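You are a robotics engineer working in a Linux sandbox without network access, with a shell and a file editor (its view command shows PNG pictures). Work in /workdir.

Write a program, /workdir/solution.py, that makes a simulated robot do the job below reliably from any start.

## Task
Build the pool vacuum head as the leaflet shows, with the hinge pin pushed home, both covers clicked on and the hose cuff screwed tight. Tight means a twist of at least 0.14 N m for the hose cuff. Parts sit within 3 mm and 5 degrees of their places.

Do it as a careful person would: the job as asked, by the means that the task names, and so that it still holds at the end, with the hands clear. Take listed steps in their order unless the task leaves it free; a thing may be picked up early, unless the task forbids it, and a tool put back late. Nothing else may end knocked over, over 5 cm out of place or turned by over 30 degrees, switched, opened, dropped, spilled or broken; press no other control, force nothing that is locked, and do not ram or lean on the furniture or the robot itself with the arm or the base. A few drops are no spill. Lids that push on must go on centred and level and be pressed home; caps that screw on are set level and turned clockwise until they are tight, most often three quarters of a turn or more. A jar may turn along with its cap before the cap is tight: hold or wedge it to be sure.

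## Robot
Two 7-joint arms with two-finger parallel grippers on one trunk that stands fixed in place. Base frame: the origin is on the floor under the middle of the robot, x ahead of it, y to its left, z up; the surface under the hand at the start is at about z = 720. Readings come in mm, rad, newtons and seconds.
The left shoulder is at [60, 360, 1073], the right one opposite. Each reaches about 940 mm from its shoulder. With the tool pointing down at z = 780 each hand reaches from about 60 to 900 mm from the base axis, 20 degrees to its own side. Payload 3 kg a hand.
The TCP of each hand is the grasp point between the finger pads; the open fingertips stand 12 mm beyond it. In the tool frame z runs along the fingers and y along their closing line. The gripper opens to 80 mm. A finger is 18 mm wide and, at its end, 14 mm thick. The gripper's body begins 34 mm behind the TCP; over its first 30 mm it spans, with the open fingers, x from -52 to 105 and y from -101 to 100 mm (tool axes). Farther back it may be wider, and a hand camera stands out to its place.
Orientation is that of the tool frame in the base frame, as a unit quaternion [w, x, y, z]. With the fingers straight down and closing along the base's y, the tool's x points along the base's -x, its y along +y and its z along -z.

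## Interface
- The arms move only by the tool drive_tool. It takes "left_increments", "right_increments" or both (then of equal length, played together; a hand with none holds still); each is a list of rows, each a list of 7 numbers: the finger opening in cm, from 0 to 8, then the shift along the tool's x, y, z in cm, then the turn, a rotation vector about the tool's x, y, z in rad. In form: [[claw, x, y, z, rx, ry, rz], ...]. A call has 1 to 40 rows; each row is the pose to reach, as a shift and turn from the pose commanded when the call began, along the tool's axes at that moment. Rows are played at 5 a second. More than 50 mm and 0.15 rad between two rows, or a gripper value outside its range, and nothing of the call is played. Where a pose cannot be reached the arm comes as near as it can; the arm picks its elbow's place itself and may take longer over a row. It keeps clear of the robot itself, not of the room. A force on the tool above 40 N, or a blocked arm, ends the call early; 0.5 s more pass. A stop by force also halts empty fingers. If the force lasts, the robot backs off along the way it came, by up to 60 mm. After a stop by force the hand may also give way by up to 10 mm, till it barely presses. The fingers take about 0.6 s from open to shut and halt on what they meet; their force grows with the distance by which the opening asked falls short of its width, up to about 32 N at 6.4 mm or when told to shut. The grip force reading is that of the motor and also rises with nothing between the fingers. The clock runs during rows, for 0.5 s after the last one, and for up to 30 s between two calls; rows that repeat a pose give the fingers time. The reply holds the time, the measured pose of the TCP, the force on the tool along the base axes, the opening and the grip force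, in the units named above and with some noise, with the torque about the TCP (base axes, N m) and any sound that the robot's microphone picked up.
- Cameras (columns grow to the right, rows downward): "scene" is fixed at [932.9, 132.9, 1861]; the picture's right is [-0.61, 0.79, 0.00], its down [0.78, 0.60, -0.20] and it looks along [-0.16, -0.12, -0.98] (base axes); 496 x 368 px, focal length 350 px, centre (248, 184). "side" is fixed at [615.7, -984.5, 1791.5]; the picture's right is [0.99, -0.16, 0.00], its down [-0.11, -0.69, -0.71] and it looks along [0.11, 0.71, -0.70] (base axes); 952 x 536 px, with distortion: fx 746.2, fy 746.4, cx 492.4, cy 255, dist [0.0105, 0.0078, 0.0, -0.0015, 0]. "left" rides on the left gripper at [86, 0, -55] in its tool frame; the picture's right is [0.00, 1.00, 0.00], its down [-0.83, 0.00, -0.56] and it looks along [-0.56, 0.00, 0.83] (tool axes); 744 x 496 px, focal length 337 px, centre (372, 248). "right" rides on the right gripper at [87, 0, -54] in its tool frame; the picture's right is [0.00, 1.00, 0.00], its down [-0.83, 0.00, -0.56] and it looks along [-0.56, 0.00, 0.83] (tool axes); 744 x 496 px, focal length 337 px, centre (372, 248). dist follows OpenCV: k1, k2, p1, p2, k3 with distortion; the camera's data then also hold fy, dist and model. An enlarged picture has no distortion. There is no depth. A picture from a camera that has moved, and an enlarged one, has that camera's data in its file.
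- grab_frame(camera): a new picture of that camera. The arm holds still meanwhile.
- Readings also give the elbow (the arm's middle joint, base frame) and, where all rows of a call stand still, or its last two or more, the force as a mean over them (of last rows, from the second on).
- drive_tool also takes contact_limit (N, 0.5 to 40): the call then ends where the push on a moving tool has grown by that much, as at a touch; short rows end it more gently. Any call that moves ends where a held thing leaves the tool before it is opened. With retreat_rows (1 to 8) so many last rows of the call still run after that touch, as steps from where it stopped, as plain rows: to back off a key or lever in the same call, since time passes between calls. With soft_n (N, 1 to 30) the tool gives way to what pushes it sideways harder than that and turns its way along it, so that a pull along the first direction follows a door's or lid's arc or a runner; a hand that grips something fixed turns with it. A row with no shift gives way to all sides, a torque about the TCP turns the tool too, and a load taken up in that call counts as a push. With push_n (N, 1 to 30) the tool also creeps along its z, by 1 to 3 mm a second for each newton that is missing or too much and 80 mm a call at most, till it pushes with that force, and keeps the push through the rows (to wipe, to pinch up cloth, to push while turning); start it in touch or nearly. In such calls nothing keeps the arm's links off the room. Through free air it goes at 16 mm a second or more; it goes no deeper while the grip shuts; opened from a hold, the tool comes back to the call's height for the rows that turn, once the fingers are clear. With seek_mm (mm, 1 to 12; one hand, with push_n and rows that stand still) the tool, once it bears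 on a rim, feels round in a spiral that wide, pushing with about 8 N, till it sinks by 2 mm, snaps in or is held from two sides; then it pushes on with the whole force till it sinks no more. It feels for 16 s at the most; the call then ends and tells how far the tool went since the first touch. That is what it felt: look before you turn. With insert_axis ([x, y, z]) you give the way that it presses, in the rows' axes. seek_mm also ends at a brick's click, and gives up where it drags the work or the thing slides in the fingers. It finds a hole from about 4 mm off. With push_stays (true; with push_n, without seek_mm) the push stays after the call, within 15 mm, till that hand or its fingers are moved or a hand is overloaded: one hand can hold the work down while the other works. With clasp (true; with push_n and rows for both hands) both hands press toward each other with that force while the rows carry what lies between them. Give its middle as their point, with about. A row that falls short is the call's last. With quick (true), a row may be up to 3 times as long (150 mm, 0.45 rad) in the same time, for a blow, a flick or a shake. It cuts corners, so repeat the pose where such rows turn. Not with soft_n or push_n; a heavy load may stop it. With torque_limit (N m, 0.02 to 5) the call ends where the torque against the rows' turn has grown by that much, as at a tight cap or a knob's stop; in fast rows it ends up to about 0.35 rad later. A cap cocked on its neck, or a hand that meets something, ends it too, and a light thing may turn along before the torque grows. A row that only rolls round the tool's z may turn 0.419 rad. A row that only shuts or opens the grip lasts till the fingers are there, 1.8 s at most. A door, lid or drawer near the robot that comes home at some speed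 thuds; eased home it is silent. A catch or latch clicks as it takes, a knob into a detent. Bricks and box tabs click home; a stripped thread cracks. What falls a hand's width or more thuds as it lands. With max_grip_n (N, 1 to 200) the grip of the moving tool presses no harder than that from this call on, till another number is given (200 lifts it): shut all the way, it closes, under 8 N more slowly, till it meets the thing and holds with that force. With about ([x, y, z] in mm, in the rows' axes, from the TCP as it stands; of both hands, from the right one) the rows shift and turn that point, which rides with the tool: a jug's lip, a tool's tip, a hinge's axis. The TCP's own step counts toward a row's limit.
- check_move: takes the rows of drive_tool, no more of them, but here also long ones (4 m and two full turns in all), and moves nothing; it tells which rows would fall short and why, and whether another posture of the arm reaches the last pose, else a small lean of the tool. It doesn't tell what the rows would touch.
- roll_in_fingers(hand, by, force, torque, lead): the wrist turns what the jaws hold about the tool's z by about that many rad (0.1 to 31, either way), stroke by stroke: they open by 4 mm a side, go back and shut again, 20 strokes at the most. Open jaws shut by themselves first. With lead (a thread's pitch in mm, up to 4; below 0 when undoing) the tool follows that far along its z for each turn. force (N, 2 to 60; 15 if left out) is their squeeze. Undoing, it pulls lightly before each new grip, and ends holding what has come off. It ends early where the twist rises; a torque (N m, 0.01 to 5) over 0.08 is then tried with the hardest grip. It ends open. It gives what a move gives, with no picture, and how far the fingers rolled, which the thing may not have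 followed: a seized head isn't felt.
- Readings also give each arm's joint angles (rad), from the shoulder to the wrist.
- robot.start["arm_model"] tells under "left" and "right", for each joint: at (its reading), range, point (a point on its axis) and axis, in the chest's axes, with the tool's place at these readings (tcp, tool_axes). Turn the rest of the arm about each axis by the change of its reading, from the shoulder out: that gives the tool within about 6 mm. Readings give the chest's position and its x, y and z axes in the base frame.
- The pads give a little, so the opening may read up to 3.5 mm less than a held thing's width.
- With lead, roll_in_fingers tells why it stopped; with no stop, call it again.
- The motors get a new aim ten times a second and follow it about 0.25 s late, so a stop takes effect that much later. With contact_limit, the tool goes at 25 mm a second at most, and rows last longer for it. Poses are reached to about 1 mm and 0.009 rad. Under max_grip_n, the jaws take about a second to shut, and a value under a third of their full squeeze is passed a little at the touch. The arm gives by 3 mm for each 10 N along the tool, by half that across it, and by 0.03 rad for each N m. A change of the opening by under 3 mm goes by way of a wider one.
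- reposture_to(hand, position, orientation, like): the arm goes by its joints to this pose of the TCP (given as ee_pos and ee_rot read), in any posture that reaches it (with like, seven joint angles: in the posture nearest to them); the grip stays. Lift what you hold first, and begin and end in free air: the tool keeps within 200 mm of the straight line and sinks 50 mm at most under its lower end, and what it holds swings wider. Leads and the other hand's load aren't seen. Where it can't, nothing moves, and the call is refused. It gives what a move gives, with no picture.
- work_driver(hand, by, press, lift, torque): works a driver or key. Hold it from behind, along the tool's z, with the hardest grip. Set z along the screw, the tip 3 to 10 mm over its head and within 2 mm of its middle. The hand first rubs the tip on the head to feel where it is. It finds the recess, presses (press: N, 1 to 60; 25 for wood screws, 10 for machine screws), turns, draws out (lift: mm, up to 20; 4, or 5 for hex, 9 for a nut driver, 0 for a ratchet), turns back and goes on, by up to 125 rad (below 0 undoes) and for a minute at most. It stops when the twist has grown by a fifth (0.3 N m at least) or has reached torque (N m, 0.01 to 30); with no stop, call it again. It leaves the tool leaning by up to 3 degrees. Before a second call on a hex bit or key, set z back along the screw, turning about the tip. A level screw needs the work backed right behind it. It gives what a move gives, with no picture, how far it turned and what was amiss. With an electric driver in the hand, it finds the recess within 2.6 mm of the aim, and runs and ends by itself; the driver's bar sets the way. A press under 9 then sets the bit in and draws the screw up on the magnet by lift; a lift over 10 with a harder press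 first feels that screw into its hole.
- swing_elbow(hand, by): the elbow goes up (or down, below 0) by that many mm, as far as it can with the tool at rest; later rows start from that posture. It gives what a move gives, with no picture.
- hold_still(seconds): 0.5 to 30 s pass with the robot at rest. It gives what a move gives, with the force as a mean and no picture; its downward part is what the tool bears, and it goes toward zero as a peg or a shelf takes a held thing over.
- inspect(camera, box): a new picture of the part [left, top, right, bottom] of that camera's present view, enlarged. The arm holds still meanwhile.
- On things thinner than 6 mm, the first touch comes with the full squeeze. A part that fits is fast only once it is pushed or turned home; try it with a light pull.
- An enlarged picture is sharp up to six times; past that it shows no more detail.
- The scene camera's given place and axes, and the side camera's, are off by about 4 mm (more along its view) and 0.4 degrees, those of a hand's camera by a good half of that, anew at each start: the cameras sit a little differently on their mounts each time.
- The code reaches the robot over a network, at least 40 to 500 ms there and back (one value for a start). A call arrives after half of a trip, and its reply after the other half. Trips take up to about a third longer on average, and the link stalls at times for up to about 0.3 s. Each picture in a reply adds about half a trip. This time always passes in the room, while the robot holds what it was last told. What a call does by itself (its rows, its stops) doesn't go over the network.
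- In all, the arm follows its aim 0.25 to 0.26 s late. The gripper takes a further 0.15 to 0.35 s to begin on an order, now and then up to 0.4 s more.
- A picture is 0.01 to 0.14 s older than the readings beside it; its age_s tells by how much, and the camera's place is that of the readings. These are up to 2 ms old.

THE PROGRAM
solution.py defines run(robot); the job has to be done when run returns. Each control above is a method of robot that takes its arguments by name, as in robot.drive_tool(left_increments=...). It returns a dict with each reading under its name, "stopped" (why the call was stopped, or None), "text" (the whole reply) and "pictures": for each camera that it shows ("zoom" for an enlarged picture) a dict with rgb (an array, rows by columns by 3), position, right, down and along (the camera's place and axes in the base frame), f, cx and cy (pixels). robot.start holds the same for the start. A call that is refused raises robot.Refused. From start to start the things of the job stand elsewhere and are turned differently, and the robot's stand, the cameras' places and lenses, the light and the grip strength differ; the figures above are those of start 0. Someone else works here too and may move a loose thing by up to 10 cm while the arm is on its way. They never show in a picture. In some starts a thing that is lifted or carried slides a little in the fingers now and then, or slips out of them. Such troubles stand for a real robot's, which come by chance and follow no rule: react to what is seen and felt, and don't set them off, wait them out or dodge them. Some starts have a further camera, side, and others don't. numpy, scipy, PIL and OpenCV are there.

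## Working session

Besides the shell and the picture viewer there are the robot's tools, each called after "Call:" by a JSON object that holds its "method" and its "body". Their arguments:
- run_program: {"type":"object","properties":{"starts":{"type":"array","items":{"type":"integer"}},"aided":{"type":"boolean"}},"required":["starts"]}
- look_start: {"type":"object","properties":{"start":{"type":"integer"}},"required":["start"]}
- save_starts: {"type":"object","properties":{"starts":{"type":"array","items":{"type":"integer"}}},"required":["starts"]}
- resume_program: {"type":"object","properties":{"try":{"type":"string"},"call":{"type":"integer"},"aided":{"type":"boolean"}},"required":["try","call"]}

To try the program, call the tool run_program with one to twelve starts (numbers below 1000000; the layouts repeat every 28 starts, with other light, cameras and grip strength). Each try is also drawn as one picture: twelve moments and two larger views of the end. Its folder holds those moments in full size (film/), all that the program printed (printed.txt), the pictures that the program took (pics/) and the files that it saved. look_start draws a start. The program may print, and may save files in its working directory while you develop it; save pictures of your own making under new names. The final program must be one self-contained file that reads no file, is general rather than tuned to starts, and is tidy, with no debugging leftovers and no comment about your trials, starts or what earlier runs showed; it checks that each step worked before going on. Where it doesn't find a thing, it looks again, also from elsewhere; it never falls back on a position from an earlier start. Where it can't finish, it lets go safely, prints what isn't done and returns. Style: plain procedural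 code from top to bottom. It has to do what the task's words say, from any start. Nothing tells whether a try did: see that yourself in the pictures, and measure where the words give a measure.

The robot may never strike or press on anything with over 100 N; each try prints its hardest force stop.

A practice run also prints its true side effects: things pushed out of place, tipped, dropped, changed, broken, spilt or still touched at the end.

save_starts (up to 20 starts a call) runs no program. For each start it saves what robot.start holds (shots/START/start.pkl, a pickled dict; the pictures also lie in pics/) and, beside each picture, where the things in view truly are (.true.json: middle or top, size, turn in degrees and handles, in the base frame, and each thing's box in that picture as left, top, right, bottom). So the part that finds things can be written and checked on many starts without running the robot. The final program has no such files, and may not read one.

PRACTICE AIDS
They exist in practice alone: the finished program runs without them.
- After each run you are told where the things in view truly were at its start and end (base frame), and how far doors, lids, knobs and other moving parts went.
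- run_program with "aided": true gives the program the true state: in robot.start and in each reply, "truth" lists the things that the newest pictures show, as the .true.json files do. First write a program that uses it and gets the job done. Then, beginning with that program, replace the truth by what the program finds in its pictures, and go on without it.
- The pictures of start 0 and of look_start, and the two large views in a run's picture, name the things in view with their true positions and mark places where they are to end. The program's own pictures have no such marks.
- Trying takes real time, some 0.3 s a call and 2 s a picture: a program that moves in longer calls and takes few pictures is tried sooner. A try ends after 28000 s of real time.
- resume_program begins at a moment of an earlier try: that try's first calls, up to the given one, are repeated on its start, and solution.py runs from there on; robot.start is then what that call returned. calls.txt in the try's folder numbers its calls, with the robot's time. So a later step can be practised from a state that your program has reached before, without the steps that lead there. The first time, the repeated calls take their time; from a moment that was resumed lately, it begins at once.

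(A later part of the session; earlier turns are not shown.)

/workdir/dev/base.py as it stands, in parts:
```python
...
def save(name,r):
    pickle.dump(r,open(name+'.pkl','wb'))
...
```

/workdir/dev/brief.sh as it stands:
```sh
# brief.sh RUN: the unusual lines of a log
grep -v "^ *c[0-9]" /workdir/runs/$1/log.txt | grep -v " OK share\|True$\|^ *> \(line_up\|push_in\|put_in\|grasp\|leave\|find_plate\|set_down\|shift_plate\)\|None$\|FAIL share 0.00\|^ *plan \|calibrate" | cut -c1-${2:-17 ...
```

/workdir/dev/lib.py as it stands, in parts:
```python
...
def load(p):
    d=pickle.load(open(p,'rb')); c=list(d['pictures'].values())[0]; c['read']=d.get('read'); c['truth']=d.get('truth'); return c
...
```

View /workdir/m0.png

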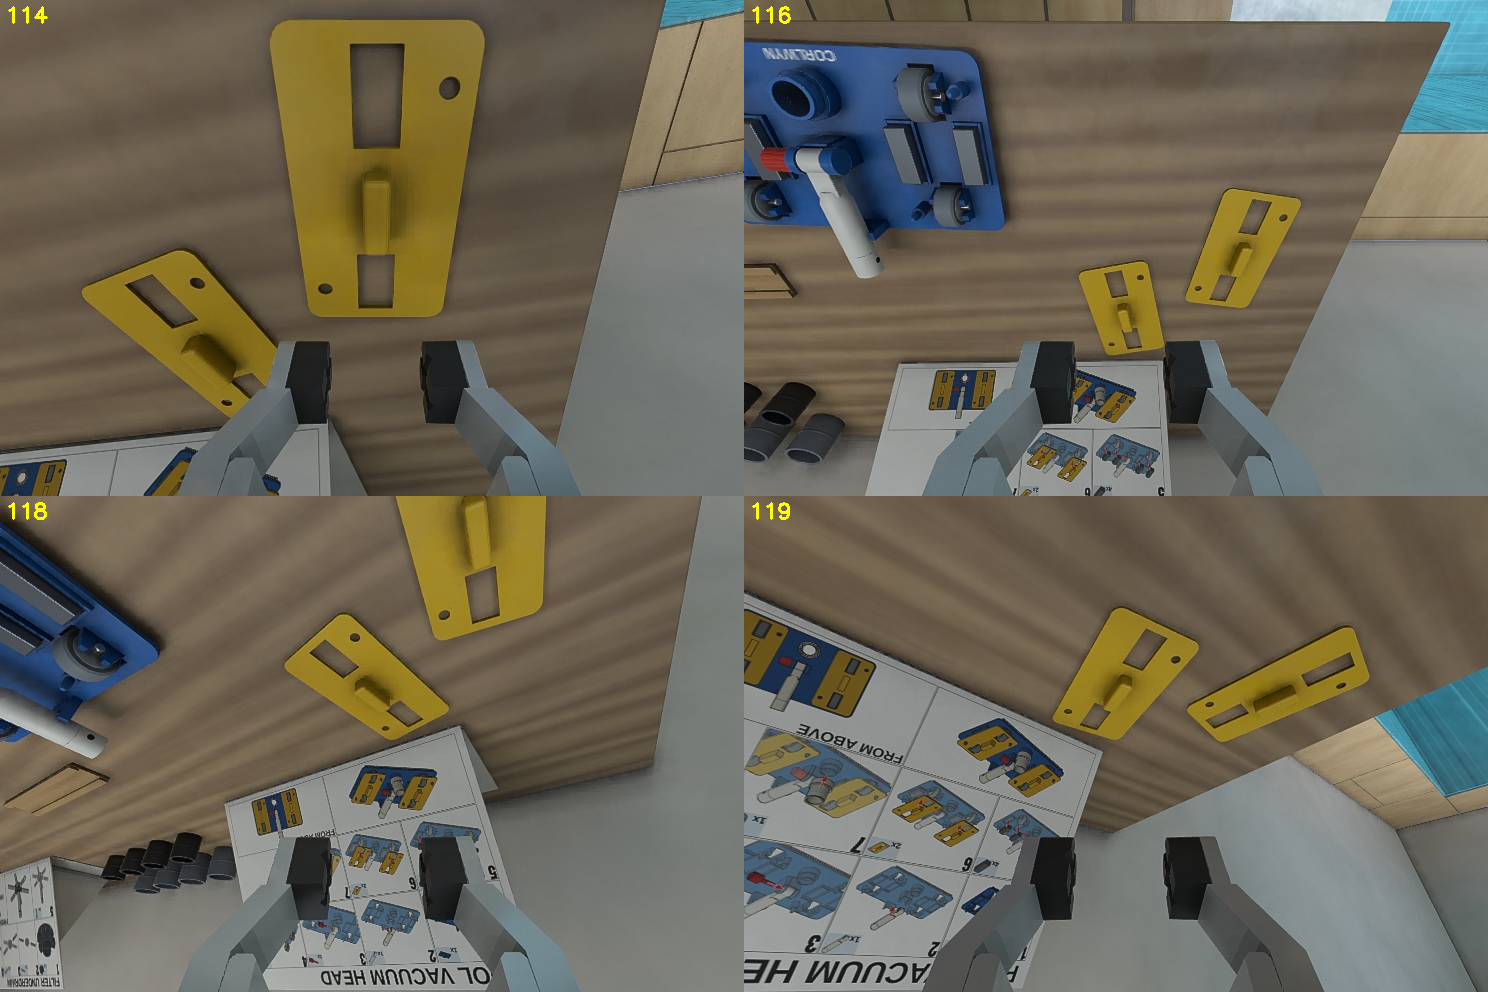

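```bash
cd /workdir && cat > dev/moved.py <<'E'
import pickle,glob,sys,numpy as np,re
for run in sorted(glob.glob('/workdir/runs/'+sys.argv[1])):
    fs=sorted(glob.glob(run+'/p*.pkl')); s=int(run.split('start')[1])%28
    known={}
    for f in glob.glob(f'/workdir/shots/{s}/pics/*.true.json')+glob.glob(f'/workdir/shots/{s}/*.true.json'):
        import json; d=json.load(open(f))
        for t in (d if isinstance(d,list) else d.get('things',[])): known.setdefault(t['name'],[]).append(np.array(t['centre']))
    out=[]
    for f in fs:
        d=pickle.load(open(f,'rb'))
        for t in d['truth'] or []:
            c=np.array(t['centre']); L=known.setdefault(t['name'],[c])
            low=t['foot_top_z'][0]<727
            dd=min(np.linalg.norm(c-k) for k in L)
            if dd>12 and low and 'plate' not in t['name'] and not ('wheel'==t['name'][-5:] and abs(c[2]-743)<1.5 and abs(c[1])<200 and c[0]<790):
                k=min(L,key=lambda k:np.linalg.norm(c-k)); L.append(c)
                out.append('%s %s %s->%s'%(f[-7:-4],t['name'].split()[-1],k[:2].astype(int).tolist(),c.astype(int).tolist()))
    print(run[14:],'; '.join(out))
E
python dev/moved.py '02[237]_*'
```

```text
022_start0 001 lateral [761, -552]->[751, -618, 734]; 044 wheel [831, -213]->[713, 90, 747]; 050 wheel [831, -213]->[716, -111, 748]; 052 coupling [1087, -287]->[1084, -379, 745]; 056 wheel [713, 90]->[604, 85, 749]; 062 wheel [716, -111]->[606, -114, 749]
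022_start1 001 lateral [761, -552]->[751, -618, 734]; 036 wheel [894, -220]->[719, 87, 749]; 042 wheel [719, 87]->[715, -114, 748]; 042 coupling [1084, -379]->[1087, -287, 745]; 048 wheel [719, 87]->[609, 86, 749]; 054 wheel [715, -114]->[603, -110, 750]; 099 cover [926, 435]->[846, 472, 730]
022_start10 001 lateral [761, -552]->[751, -618, 734]; 018 cuff [667, -195]->[631, -260, 748]
022_start16 001 lateral [761, -552]->[751, -618, 734]; 036 wheel [930, -188]->[713, 90, 749]; 042 wheel [713, 90]->[715, -112, 749]; 048 wheel [713, 90]->[605, 86, 748]; 052 wheel [715, -112]->[667, -241, 742]; 059 wheel [715, -112]->[605, -114, 748]
023_start0 001 lateral [761, -552]->[751, -618, 734]; 036 wheel [831, -213]->[714, 91, 748]; 042 wheel [831, -213]->[714, -111, 749]; 044 coupling [1087, -287]->[1084, -379, 745]; 048 wheel [714, 91]->[605, 89, 749]; 054 wheel [714, -111]->[603, -112, 750]
023_start1 001 lateral [761, -552]->[751, -618, 734]; 041 wheel [894, -220]->[720, 91, 747]; 047 wheel [720, 91]->[720, -109, 746]; 049 coupling [1084, -379]->[1087, -287, 745]; 053 wheel [720, 91]->[609, 90, 749]; 059 wheel [720, -109]->[607, -109, 746]; 093 cover [834, 290]->[804, 331, 730]; 111 cover [926, 435]->[829, 441, 730]
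023_start10 001 lateral [761, -552]->[751, -618, 734]; 032 handle [687, -140]->[632, -413, 733]; 045 cuff [667, -195]->[630, -241, 748]; 076 wheel [813, -193]->[717, 85, 747]; 082 wheel [813, -193]->[708, -113, 748]; 088 wheel [717, 85]->[607, 90, 748]; 094 wheel [708, -113]->[598, -109, 749]; 141 cover [804, 309]->[706, 318, 730]; 152 cover [706, 318]->[686, 213, 730]
023_start6 006 lateral [761, -552]->[751, -618, 734]; 020 handle [648, -169]->[650, -136, 734]; 030 handle [648, -169]->[711, -422, 734]; 038 handle [711, -422]->[694, -428, 734]; 042 lateral [751, -618]->[766, -691, 734]; 060 handle [694, -428]->[660, -499, 733]; 117 wheel [930, -213]->[717, 91, 750]; 123 wheel [717, 91]->[718, -111, 748]; 130 wheel [717, 91]->[608, 86, 746]; 136 wheel [718, -111]->[610, -113, 747]
027_start11 001 lateral [761, -552]->[751, -618, 734]; 042 wheel [873, -199]->[717, -109, 749]; 048 wheel [717, -109]->[605, 87, 749]; 054 wheel [717, -109]->[605, -110, 751]
027_start12 006 lateral [761, -552]->[751, -618, 734]; 036 wheel [841, -212]->[709, 103, 748]; 042 wheel [841, -212]->[717, -97, 747]; 044 coupling [1087, -287]->[1084, -379, 745]; 048 wheel [709, 103]->[599, 96, 749]; 054 wheel [717, -97]->[606, -101, 749]
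027_start13 006 lateral [761, -552]->[751, -618, 734]; 036 wheel [908, -192]->[710, 92, 749]; 042 wheel [710, 92]->[712, -111, 748]; 048 wheel [710, 92]->[602, 89, 748]; 054 wheel [712, -111]->[604, -110, 749]; 064 weight [679, 301]->[666, 310, 728]
027_start14 036 wheel [815, -195]->[716, 85, 747]; 042 wheel [815, -195]->[703, -116, 748]; 048 wheel [716, 85]->[606, 90, 749]; 050 coupling [1087, -287]->[1084, -379, 745]; 054 wheel [703, -116]->[592, -106, 748]; 072 lateral [761, -552]->[751, -618, 734]
027_start15 007 lateral [761, -552]->[751, -618, 734]; 036 wheel [855, -185]->[713, 94, 749]; 042 wheel [855, -185]->[711, -109, 749]; 048 wheel [713, 94]->[604, 90, 749]; 054 wheel [711, -109]->[600, -109, 749]
027_start17 001 lateral [761, -552]->[751, -618, 734]; 039 wheel [836, -202]->[711, 89, 749]; 045 wheel [836, -202]->[713, -112, 749]; 051 wheel [711, 89]->[602, 86, 749]; 057 wheel [713, -112]->[602, -111, 748]
027_start18 001 lateral [761, -552]->[751, -618, 734]; 036 wheel [828, -145]->[719, 88, 747]; 038 coupling [1084, -379]->[1087, -287, 745]; 042 wheel [828, -145]->[716, -113, 748]; 048 wheel [719, 88]->[609, 88, 749]; 054 wheel [716, -113]->[605, -110, 748]
027_start19 040 wheel [869, -196]->[714, 68, 747]; 046 wheel [869, -196]->[732, -134, 748]; 054 wheel [714, 68]->[605, 56, 747]; 058 wheel [732, -134]->[793, -181, 742]; 058 lateral [761, -552]->[751, -618, 734]; 070 wheel [732, -134]->[620, -140, 749]
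027_start20 045 lateral [761, -552]->[751, -618, 734]; 059 cover [857, 274]->[897, 273, 730]; 067 wheel [839, -202]->[718, 87, 748]; 073 wheel [839, -202]->[714, -114, 747]; 079 wheel [718, 87]->[610, 86, 747]; 085 wheel [714, -114]->[602, -110, 748]
027_start4 001 lateral [761, -552]->[751, -618, 734]; 036 wheel [829, -201]->[711, 95, 748]; 042 wheel [829, -201]->[712, -106, 748]; 048 wheel [711, 95]->[600, 94, 749]; 054 wheel [712, -106]->[601, -104, 749]
027_start8 001 lateral [761, -552]->[751, -618, 734]; 036 wheel [835, -205]->[714, 84, 748]; 042 wheel [835, -205]->[712, -116, 749]; 048 wheel [714, 84]->[604, 84, 749]; 054 wheel [712, -116]->[602, -118, 748]; 079 weight [603, 199]->[638, 248, 728]
027_start9 002 lateral [751, -618]->[761, -552, 734]; 036 wheel [814, -224]->[714, 92, 747]; 042 wheel [814, -224]->[717, -107, 747]; 044 coupling [1087, -287]->[1084, -379, 745]; 049 wheel [714, 92]->[604, 90, 749]; 055 wheel [717, -107]->[607, -111, 749]
```

```bash
cd /workdir && sh dev/brief.sh 027_start20 200 | grep -v "inspect\|> survey\|> find_tumbled" | awk '/install \(.wheel/{exit} {print}'; grep -n "STOP\|out of reach" runs/027_start20/log.txt | head -14 | cut -c1-230
```

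```text
< survey lacking [] plate[815  30 754] weight[645 308 728] cuff[ 709 -304  748] weight[657 381 728] wheel[ 842 -201  747] cover[857 274 730] pin[ 627 -236  730] wheel[ 842 -322  747] wheel[ 843 -261  
> install ('handle', (0, 0, 46.2), 0, 'real 220 s')
> install ('pin', (0, -19, 46.2), 0, 'real 253 s')
    < push_in False
    < push_in False
    < push_in False
    < push_in False
    < push_in False
    < push_in False
  < put_in False
  > give_up 
      < find_tumbled True [42, 43, 44] 0.65/0.66/0.37/0.66*/0.33/0.30 [ 625.6 -235.2  730.1    3.5   47.5   -2.9] true_err [-1.   0.3  0.3] 12s
    < survey lacking [] plate[794 117 754] weight[644 308 728] cuff[ 707 -305  748] weight[657 382 728] wheel[ 840 -203  747] cover[858 275 730] wheel[ 839 -322  747] wheel[ 840 -262  747] wheel[ 842 
> install ('pin', (0, -19, 46.2), 3, 'real 416 s')
> install ('pin', (0, -19, 46.2), 6, 'real 456 s')
28:  c23 t63 l 15 [787.3, 63.0, 873.9] gap 54.3 F [-0.1, -0.5, 0.0] Tz -0.04   ['left hand out of reach, approached as far as the arm can: row 5 (row 5: the arm is stretched; short by 6.0 mm and 0.105 rad)']
36:  c34 t89 r 15 [766.7, -5.3, 877.4] gap 79.8 F [0.2, 0.1, 0.7] Tz -0.01   ['right hand out of reach, approached as far as the arm can: row 4 (row 4: the arm is stretched; short by 6.0 mm and 0.105 rad)']
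180:      c112 t224 r 3 [630.6, -248.6, 732.4] gap 19.1 F [0.1, 1.3, -0.6] Tz 0.01 {'contact_limit': 4} STOP  the force on the tool changed by as muc 
275:    c163 t338 l 24 [836.3, 58.1, 771.3] gap 64.0 F [0.4, 0.2, -3.5] Tz 0.03 {'contact_limit': 12}  ['left hand out of reach, approached as far as the arm can: row 12 (row 12: the arm is stretched; short by 10.0 mm and 0.0 rad)
507:      c289 t565 l 5 [659.4, -81.3, 757.1] gap 55.8 F [-0.2, 0.9, -1.8] Tz -0.04 {'contact_limit': 4} STOP  the force on the tool changed by as muc 
623:    c349 t670 l 21 [771.4, 304.0, 815.8] gap 0.2 F [-0.1, -0.9, 0.5] Tz 0.01  STOP  the held thing left the tool; the comma 
```

```bash
cd /workdir && sed -n '14,22p;52,125p' runs/027_start20/log.txt | cut -c1-180; echo ....; sed -n '235,290p' runs/027_start20/log.txt | cut -c1-180
```

```text
    p[4] plate table OK share 0.87* col 1.00 moved [ 0.4  0.1 -0.5 -0.2  0.  -0.1]  true_err [ 3.4  1.3 -1.3]
    c10 t36 l 3 [818.0, 30.6, 798.2] gap 53.9 F [0.4, 0.1, 0.7] Tz 0.02   
    c11 t38 l 3 [818.3, 30.8, 767.8] gap 53.9 F [-0.1, 0.6, 0.6] Tz 0.0 {'contact_limit': 5}  
    c12 t40 l 4 [818.2, 30.5, 767.8] gap 40.6 F [-0.2, 0.7, 0.5] Tz 0.13   
  < grasp True
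  c13 t48 l 13 [771.9, 35.2, 768.9] gap 40.6 F [0.0, -0.5, -2.6] Tz 0.04 {'contact_limit': 12}  
  c14 t50 l 4 [771.8, 35.1, 768.7] gap 54.3 F [0.5, -0.5, -0.1] Tz -0.02   
  c15 t52 l 6 [772.2, 35.3, 813.8] gap 54.3 F [-1.1, -0.3, 0.6] Tz 0.0   
  p[5] plate table OK share 0.92* col 0.98 moved [-0.5  1.2 -1.5 -0.1  0.1 -0.3]  true_err [ 3.1 -0.2 -1.5]
    c46 t117 l 5 [679.3, -164.2, 756.3] gap 25.4 F [0.4, -0.5, -0.8] Tz -0.01   
    c47 t120 l 11 [819.6, 21.0, 817.0] gap 25.4 F [-0.1, -0.1, 0.1] Tz 0.0   
    > line_up 
      p[18] plate table OK share 0.94* col 0.99 moved [ 1.4 -0.   0.6 -0.  -0.   0.2]  true_err [ 0.6 -0.2  0.4]
      p[18] handle left OK share 0.69*/0.73/0.73 col 1.00 moved [ 0.1  0.2  0.5  0.   0.2 -0. ]  true_err [ 1.1 -0.1 -0.3]
      c49 t122 l 3 [821.2, 19.9, 798.1] gap 25.4 F [-1.2, 0.4, -1.0] Tz 0.0 {'contact_limit': 4}  
      p[19] plate table OK share 0.94* col 0.98 moved [ 0.1  0.1  0.  -0.   0.  -0. ]  true_err [ 0.7 -0.1  0.5]
      p[19] handle left OK share 0.70*/0.74/0.73 col 1.00 moved [0.  0.3 0.5 0.  0.1 0.1]  true_err [ 0.7 -0.1 -0.2]
      c51 t124 l 3 [821.2, 19.7, 798.2] gap 25.4 F [-0.2, 0.0, -0.8] Tz 0.01 {'contact_limit': 4}  
    < line_up True
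    > push_in 
      c52 t128 l 13 [821.3, 19.8, 772.0] gap 25.4 F [0.6, 0.8, 0.5] Tz 0.02 {'contact_limit': 4}  
      p[20] plate table OK share 0.93* col 0.99 moved [ 0.1 -0.   0.1  0.  -0.  -0. ]  true_err [ 0.7 -0.2  0.6]
      p[20] handle left OK share 0.72*/0.63/0.76 col 0.99 moved [ 0.4  0.4  0.6  0.   0.1 -0. ]  true_err [ 1.2 -0.4 -0.1]
    < push_in True
  < put_in True
  > leave 
    c54 t130 l 4 [821.3, 19.8, 772.0] gap 33.8 F [0.6, 0.1, 0.9] Tz -0.02   
    c55 t132 l 6 [821.4, 19.4, 816.5] gap 33.8 F [0.3, -0.2, -0.3] Tz 0.03   
    c56 t134 l 3 [821.2, 19.2, 821.8] gap 69.7 F [0.1, -0.1, 0.0] Tz -0.02   
    p[21] plate table OK share 0.94* col 0.98 moved [-0.1  0.2 -0.1  0.   0.   0. ]  true_err [0.7 0.1 0.5]
    p[21] handle plate OK share 0.82* col 1.00 moved [-0.3  0.  -0.2 -0.  -0.3  0.1] place [-0.2  0.2 45.4] true_err [ 0.8  0.1 -0.2]
  < leave None
< install None
> install ('pin', (0, -19, 46.2), 0, 'real 253 s')
  > grasp 
    plan pin [ 627.3 -236.1  730.2] right cost 5.7 grip [  0. -12.  -5.   0.   0. -90.]
    c58 t140 l 19 [450.5, 420.5, 998.4] gap 69.7 F [0.1, -0.7, 0.0] Tz 0.0   
    c59 t143 r 15 [626.3, -254.4, 831.6] gap 34.4 F [0.2, -0.6, 0.2] Tz 0.0   
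    p[22] pin table OK share 0.71* col 0.94 moved [-2.2 -2.  -0.   0.   0.  -0.6]  true_err [-0.9 -0.   0.2]
    c61 t145 r 4 [623.1, -256.0, 762.8] gap 34.4 F [-0.7, -0.1, -0.2] Tz -0.02   
    p[23] pin table OK share 0.73* col 0.88 moved [ 0.2  0.8 -0.  -0.  -0.   0.4]  true_err [-0.7  0.8  0.2]
    c63 t147 r 3 [623.9, -255.1, 762.8] gap 34.4 F [-0.4, 0.1, 0.1] Tz -0.02   
    c64 t149 r 3 [624.5, -255.0, 734.7] gap 34.4 F [-0.3, 0.3, 0.1] Tz -0.02 {'contact_limit': 5}  
    c65 t151 r 4 [624.6, -255.0, 734.7] gap 19.8 F [-0.2, -0.5, 0.3] Tz -0.03   
  < grasp True
  > put_in 
    c66 t152 r 5 [625.0, -254.7, 751.0] gap 19.8 F [0.1, 0.1, -0.7] Tz 0.04   
    c67 t156 r 13 [749.8, -33.1, 791.6] gap 19.1 F [-0.6, -0.1, -0.4] Tz -0.01   
    > line_up 
      p[24] plate table OK share 0.77* col 0.92 moved [-1.  -0.6 -0.3  0.1 -0.  -0.1]  true_err [-0.5 -0.3  0.1]
      p[24] pin right OK share 0.21/0.51*/0.54 col 0.72 moved [-0.4  0.1  5.2  0.1 -0.  -0.1]  true_err [ 0.3  0.8 -2.1]
      c69 t158 r 3 [750.0, -33.1, 766.2] gap 19.1 F [-0.3, 0.1, 0.4] Tz -0.01 {'contact_limit': 4}  
      p[25] plate table OK share 0.75* col 0.96 moved [ 0.   0.1  0.   0.  -0.   0. ]  true_err [-0.4 -0.2  0.1]
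      p[25] pin right OK share 0.56*/0.56/0.60 col 0.70 moved [-0.  -0.  -0.   0.1  0.   0.1]  true_err [ 0.6  0.9 -1.8]
      c71 t161 r 3 [749.4, -33.8, 766.5] gap 19.1 F [0.0, -0.9, 0.0] Tz 0.05 {'contact_limit': 4}  
    < line_up True
    > push_in 
      c72 t163 r 10 [754.6, -14.8, 766.3] gap 19.1 F [1.6, 0.1, 0.7] Tz -0.01 {'contact_limit': 5}  
      p[26] plate table OK share 0.24/0.81* col 0.95 moved [ 0.1 14.2  0.   0.1 -0.  -0.3]  true_err [-0.4  0.4  0.2]
      p[26] pin right OK share 0.54*/0.55/0.59 col 0.73 moved [-0.   0.   0.1  0.  -0.   0.1]  true_err [ 0.2  1.2 -1.6]
    < push_in False
    c74 t166 r 4 [749.4, -34.8, 766.1] gap 19.1 F [-0.1, -0.2, -0.6] Tz 0.0   
    > line_up 
      p[27] plate table OK share 0.75* col 0.97 moved [ 0.2 -0.2 -0.  -0.  -0.   0. ]  true_err [-0.2  0.1  0.2]
      p[27] pin right OK share 0.49*/0.50/0.59 col 0.71 moved [-0.   0.1  0.   0.  -0.   0.1]  true_err [ 0.   1.2 -1.9]
      c76 t168 r 3 [752.9, -21.0, 765.4] gap 19.1 F [-1.2, 0.4, 0.1] Tz -0.02 {'contact_limit': 4}  
      p[28] plate table OK share 0.75* col 0.98 moved [-0.  -0.1  0.2 -0.  -0.  -0. ]  true_err [-0.3  0.   0.3]
      p[28] pin right OK share 0.55*/0.55/0.64 col 0.71 moved [-0.  -0.1 -0.   0.  -0.   0. ]  true_err [ 0.6  0.8 -1.4]
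      c78 t171 r 3 [752.9, -21.0, 765.4] gap 19.1 F [-0.3, -0.3, 0.2] Tz -0.02 {'contact_limit': 4}  
    < line_up True
    > push_in 
      c79 t174 r 11 [758.8, -1.0, 765.7] gap 19.1 F [-1.6, -1.4, -0.8] Tz -0.03 {'contact_limit': 5}  
      p[29] plate table OK share 0.24/0.82* col 0.97 moved [-0.3 14.4 -0.3  0.  -0.  -0.2]  true_err [-0.6 -0.1  0.1]
      p[29] pin right OK share 0.51*/0.51/0.58 col 0.72 moved [0.  0.1 0.  0.  0.  0.1]  true_err [ 0.1  0.8 -2.3]
    < push_in False
    c81 t176 r 5 [752.2, -20.1, 765.0] gap 19.1 F [-0.2, -0.4, 0.0] Tz -0.02   
    > line_up 
      p[30] plate table OK share 0.73* col 0.97 moved [ 0.1  0.2  0.1 -0.  -0.   0. ]  true_err [-0.4  0.1  0.2]
      p[30] pin right OK share 0.52*/0.52/0.59 col 0.71 moved [-0.   0.1  0.1  0.  -0.   0.1]  true_err [-0.2  0.8 -1.9]
      c83 t179 r 3 [756.4, -6.9, 766.4] gap 19.1 F [-0.6, 0.3, -0.3] Tz -0.02 {'contact_limit': 4}  
      p[31] plate table OK share 0.77* col 0.96 moved [-0.1  0.1 -0.   0.  -0.  -0. ]  true_err [-0.5  0.2  0.1]
      p[31] pin right OK share 0.54*/0.55/0.58 col 0.70 moved [-0.  -0.1 -0.1  0.  -0.   0. ]  true_err [ 0.1  0.9 -1.7]
      c85 t181 r 3 [755.8, -6.3, 766.5] gap 19.1 F [-0.5, -0.2, 0.0] Tz 0.02 {'contact_limit': 4}  
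....
    c141 t288 r 5 [628.5, -247.8, 754.1] gap 19.1 F [0.0, 0.0, -0.8] Tz -0.03   
    c142 t292 r 15 [768.7, 49.4, 795.4] gap 19.0 F [-0.5, 0.7, -0.5] Tz -0.02   
    > line_up 
      p[52] plate table OK share 0.76* col 0.97 moved [-1.  -0.3 -0.3  0.  -0.  -0.2]  true_err [-0.2  0.  -0.1]
      p[52] pin right OK share 0.60/0.73*/0.76 col 0.59 moved [-0.4 -0.2  1.6  0.   0.  -0.1]  true_err [-0.3  0.7  1.3]
      c144 t295 r 3 [768.7, 48.9, 773.4] gap 19.0 F [0.8, -0.2, -0.2] Tz 0.02 {'contact_limit': 4}  
      p[53] plate table OK share 0.74* col 0.95 moved [ 0.  -0.2  0.1 -0.  -0.   0. ]  true_err [-0.3 -0.1  0.1]
      p[53] pin right OK share 0.59/0.67/0.72* col 0.64 moved [-0.3  1.   0.3 -1.8  0.  -0.2]  true_err [0.7 1.1 0.3]
      c146 t297 r 3 [768.7, 48.4, 773.3] gap 19.0 F [0.2, 0.5, 0.1] Tz 0.02 {'contact_limit': 4}  
    < line_up True
    > push_in 
      c147 t300 r 10 [774.5, 66.1, 773.4] gap 19.0 F [-0.6, 0.0, -0.8] Tz 0.0 {'contact_limit': 5}  
      p[54] plate table OK share 0.77* col 0.97 moved [-0.5  0.3 -0.1 -0.  -0.  -0.1]  true_err [-0.7  0.3 -0. ]
      p[54] pin right OK share 0.63*/0.71/0.71 col 0.69 moved [-0.3  0.5  0.9 -0.4 -0.  -0.1]  true_err [-0.2  0.5  0.3]
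      c149 t303 r 11 [780.1, 87.2, 772.8] gap 19.0 F [-0.2, 0.0, 0.3] Tz -0.04 {'contact_limit': 5}  
      p[55] plate table OK share 0.83* col 0.96 moved [-0.   1.2 -0.  -0.   0.  -0.1]  true_err [-0.3  0.4 -0.1]
      p[55] pin right OK share 0.61/0.70/0.89* col 0.78 moved [-0.3  0.3  1.4 -0.   0.  -0.2]  true_err [-0.6  0.3  1.5]
    < push_in True
  < put_in True
  > leave 
    c151 t306 r 4 [780.2, 87.2, 772.9] gap 27.2 F [0.0, 0.5, 0.3] Tz -0.02   
    c152 t308 r 6 [780.5, 86.5, 818.4] gap 27.2 F [-0.3, -0.6, -0.2] Tz 0.0   
    c153 t310 r 3 [780.8, 86.8, 823.8] gap 69.7 F [-0.1, -0.1, -0.6] Tz 0.02   
    p[56] plate table OK share 0.72* col 0.94 moved [-0.   0.3  0.  -0.  -0.   0. ]  true_err [-0.3  0.7 -0.1]
    p[56] pin plate OK share 0.59/0.74* col 0.83 moved [ 0.1 -2.1 -0.1  0.  -0.  -0. ] place [  0.  -21.3  47.3] true_err [-1.  -0.4  2.4]
  < leave None
< install None
> install ('pin', (0, -19, 46.2), 6, 'real 456 s')
  > shift_plate 
    > grasp 
      plan plate [792.7 118.7 753.7] left cost 1.5 grip [  0.5 -10.6 -49.2   0.  -10.    0. ]
      c155 t317 r 22 [450.6, -419.4, 1000.8] gap 69.7 F [1.0, 0.1, 1.2] Tz 0.04   
      c156 t321 l 16 [789.3, 108.5, 870.5] gap 78.4 F [0.6, 0.7, -0.2] Tz -0.01   
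      p[57] plate table OK share 0.85* col 0.94 moved [ 1.3  0.5  0.4 -0.   0.1  0.2]  true_err [1.1 0.8 0.3]
      c158 t323 l 4 [790.6, 107.5, 799.8] gap 78.4 F [-0.1, -0.1, 0.3] Tz -0.03   
      p[58] plate table OK share 0.91* col 0.98 moved [-0.2 -0.1  0.1 -0.   0.  -0. ]  true_err [0.9 0.7 0.4]
      c160 t325 l 3 [790.7, 107.7, 801.1] gap 78.4 F [0.4, -1.1, -0.3] Tz -0.01   
      c161 t327 l 3 [789.7, 107.4, 769.9] gap 78.4 F [-0.5, -0.8, -0.4] Tz 0.0 {'contact_limit': 5}  
      c162 t334 l 4 [789.6, 107.1, 770.0] gap 64.0 F [0.5, -0.3, -0.7] Tz 0.09   
    < grasp True
    c163 t338 l 24 [836.3, 58.1, 771.3] gap 64.0 F [0.4, 0.2, -3.5] Tz 0.03 {'contact_limit': 12}  ['left hand out of reach, approached as far as the arm can: row 12 (row 12: the a
    c164 t340 l 4 [836.5, 58.4, 773.0] gap 79.1 F [0.5, -0.5, 0.2] Tz -0.02   
    c165 t342 l 6 [836.5, 57.8, 817.5] gap 79.1 F [-0.8, 0.5, 0.2] Tz -0.04   
    p[59] plate table OK share 0.91* col 0.98 moved [-0.4  0.9  0.4  0.   0.1  0.1]  true_err [0.9 0.8 0.2]
  < shift_plate True
< install None
> install ('wheel', (55, 100, 22.6), 0, 'real 492 s')
  > make_way 
    > shift_plate 
      > grasp 
        plan plate [840.9  68.8 753.9] left cost 3.7 grip [  1.  -10.6 -49.    0.  -20.    0. ]
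        c167 t345 l 4 [835.7, 60.4, 871.0] gap 79.1 F [-0.5, 0.3, 0.3] Tz 0.01   
        p[60] plate table OK share 0.90* col 0.97 moved [-0.1 -0.4 -0.   0.   0.1  0. ]  true_err [0.8 0.5 0.2]
        c169 t347 l 4 [836.1, 58.9, 799.9] gap 79.1 F [0.1, 0.6, 0.4] Tz 0.03   
        p[61] plate table OK share 0.89* col 1.00 moved [-0.   0.3  0.2 -0.  -0.  -0. ]  true_err [0.8 0.7 0.4]
        c171 t349 l 3 [836.1, 58.8, 800.2] gap 79.1 F [0.2, 0.1, -0.2] Tz -0.01   
```

```bash
cd /workdir && python dev/show.py 027_start20 -k pin -c 2 25 53 && cp m0.png m1.png && python dev/show.py 027_start20 -r -k pin -c 2 25 53 && python -c "
from PIL import Image; import numpy as np
Image.fromarray(np.vstack([np.array(Image.open('/workdir/'+f)) for f in ('m1.png','m0.png')])).save('/workdir/m0.png')"
```

```text
(no output)
```

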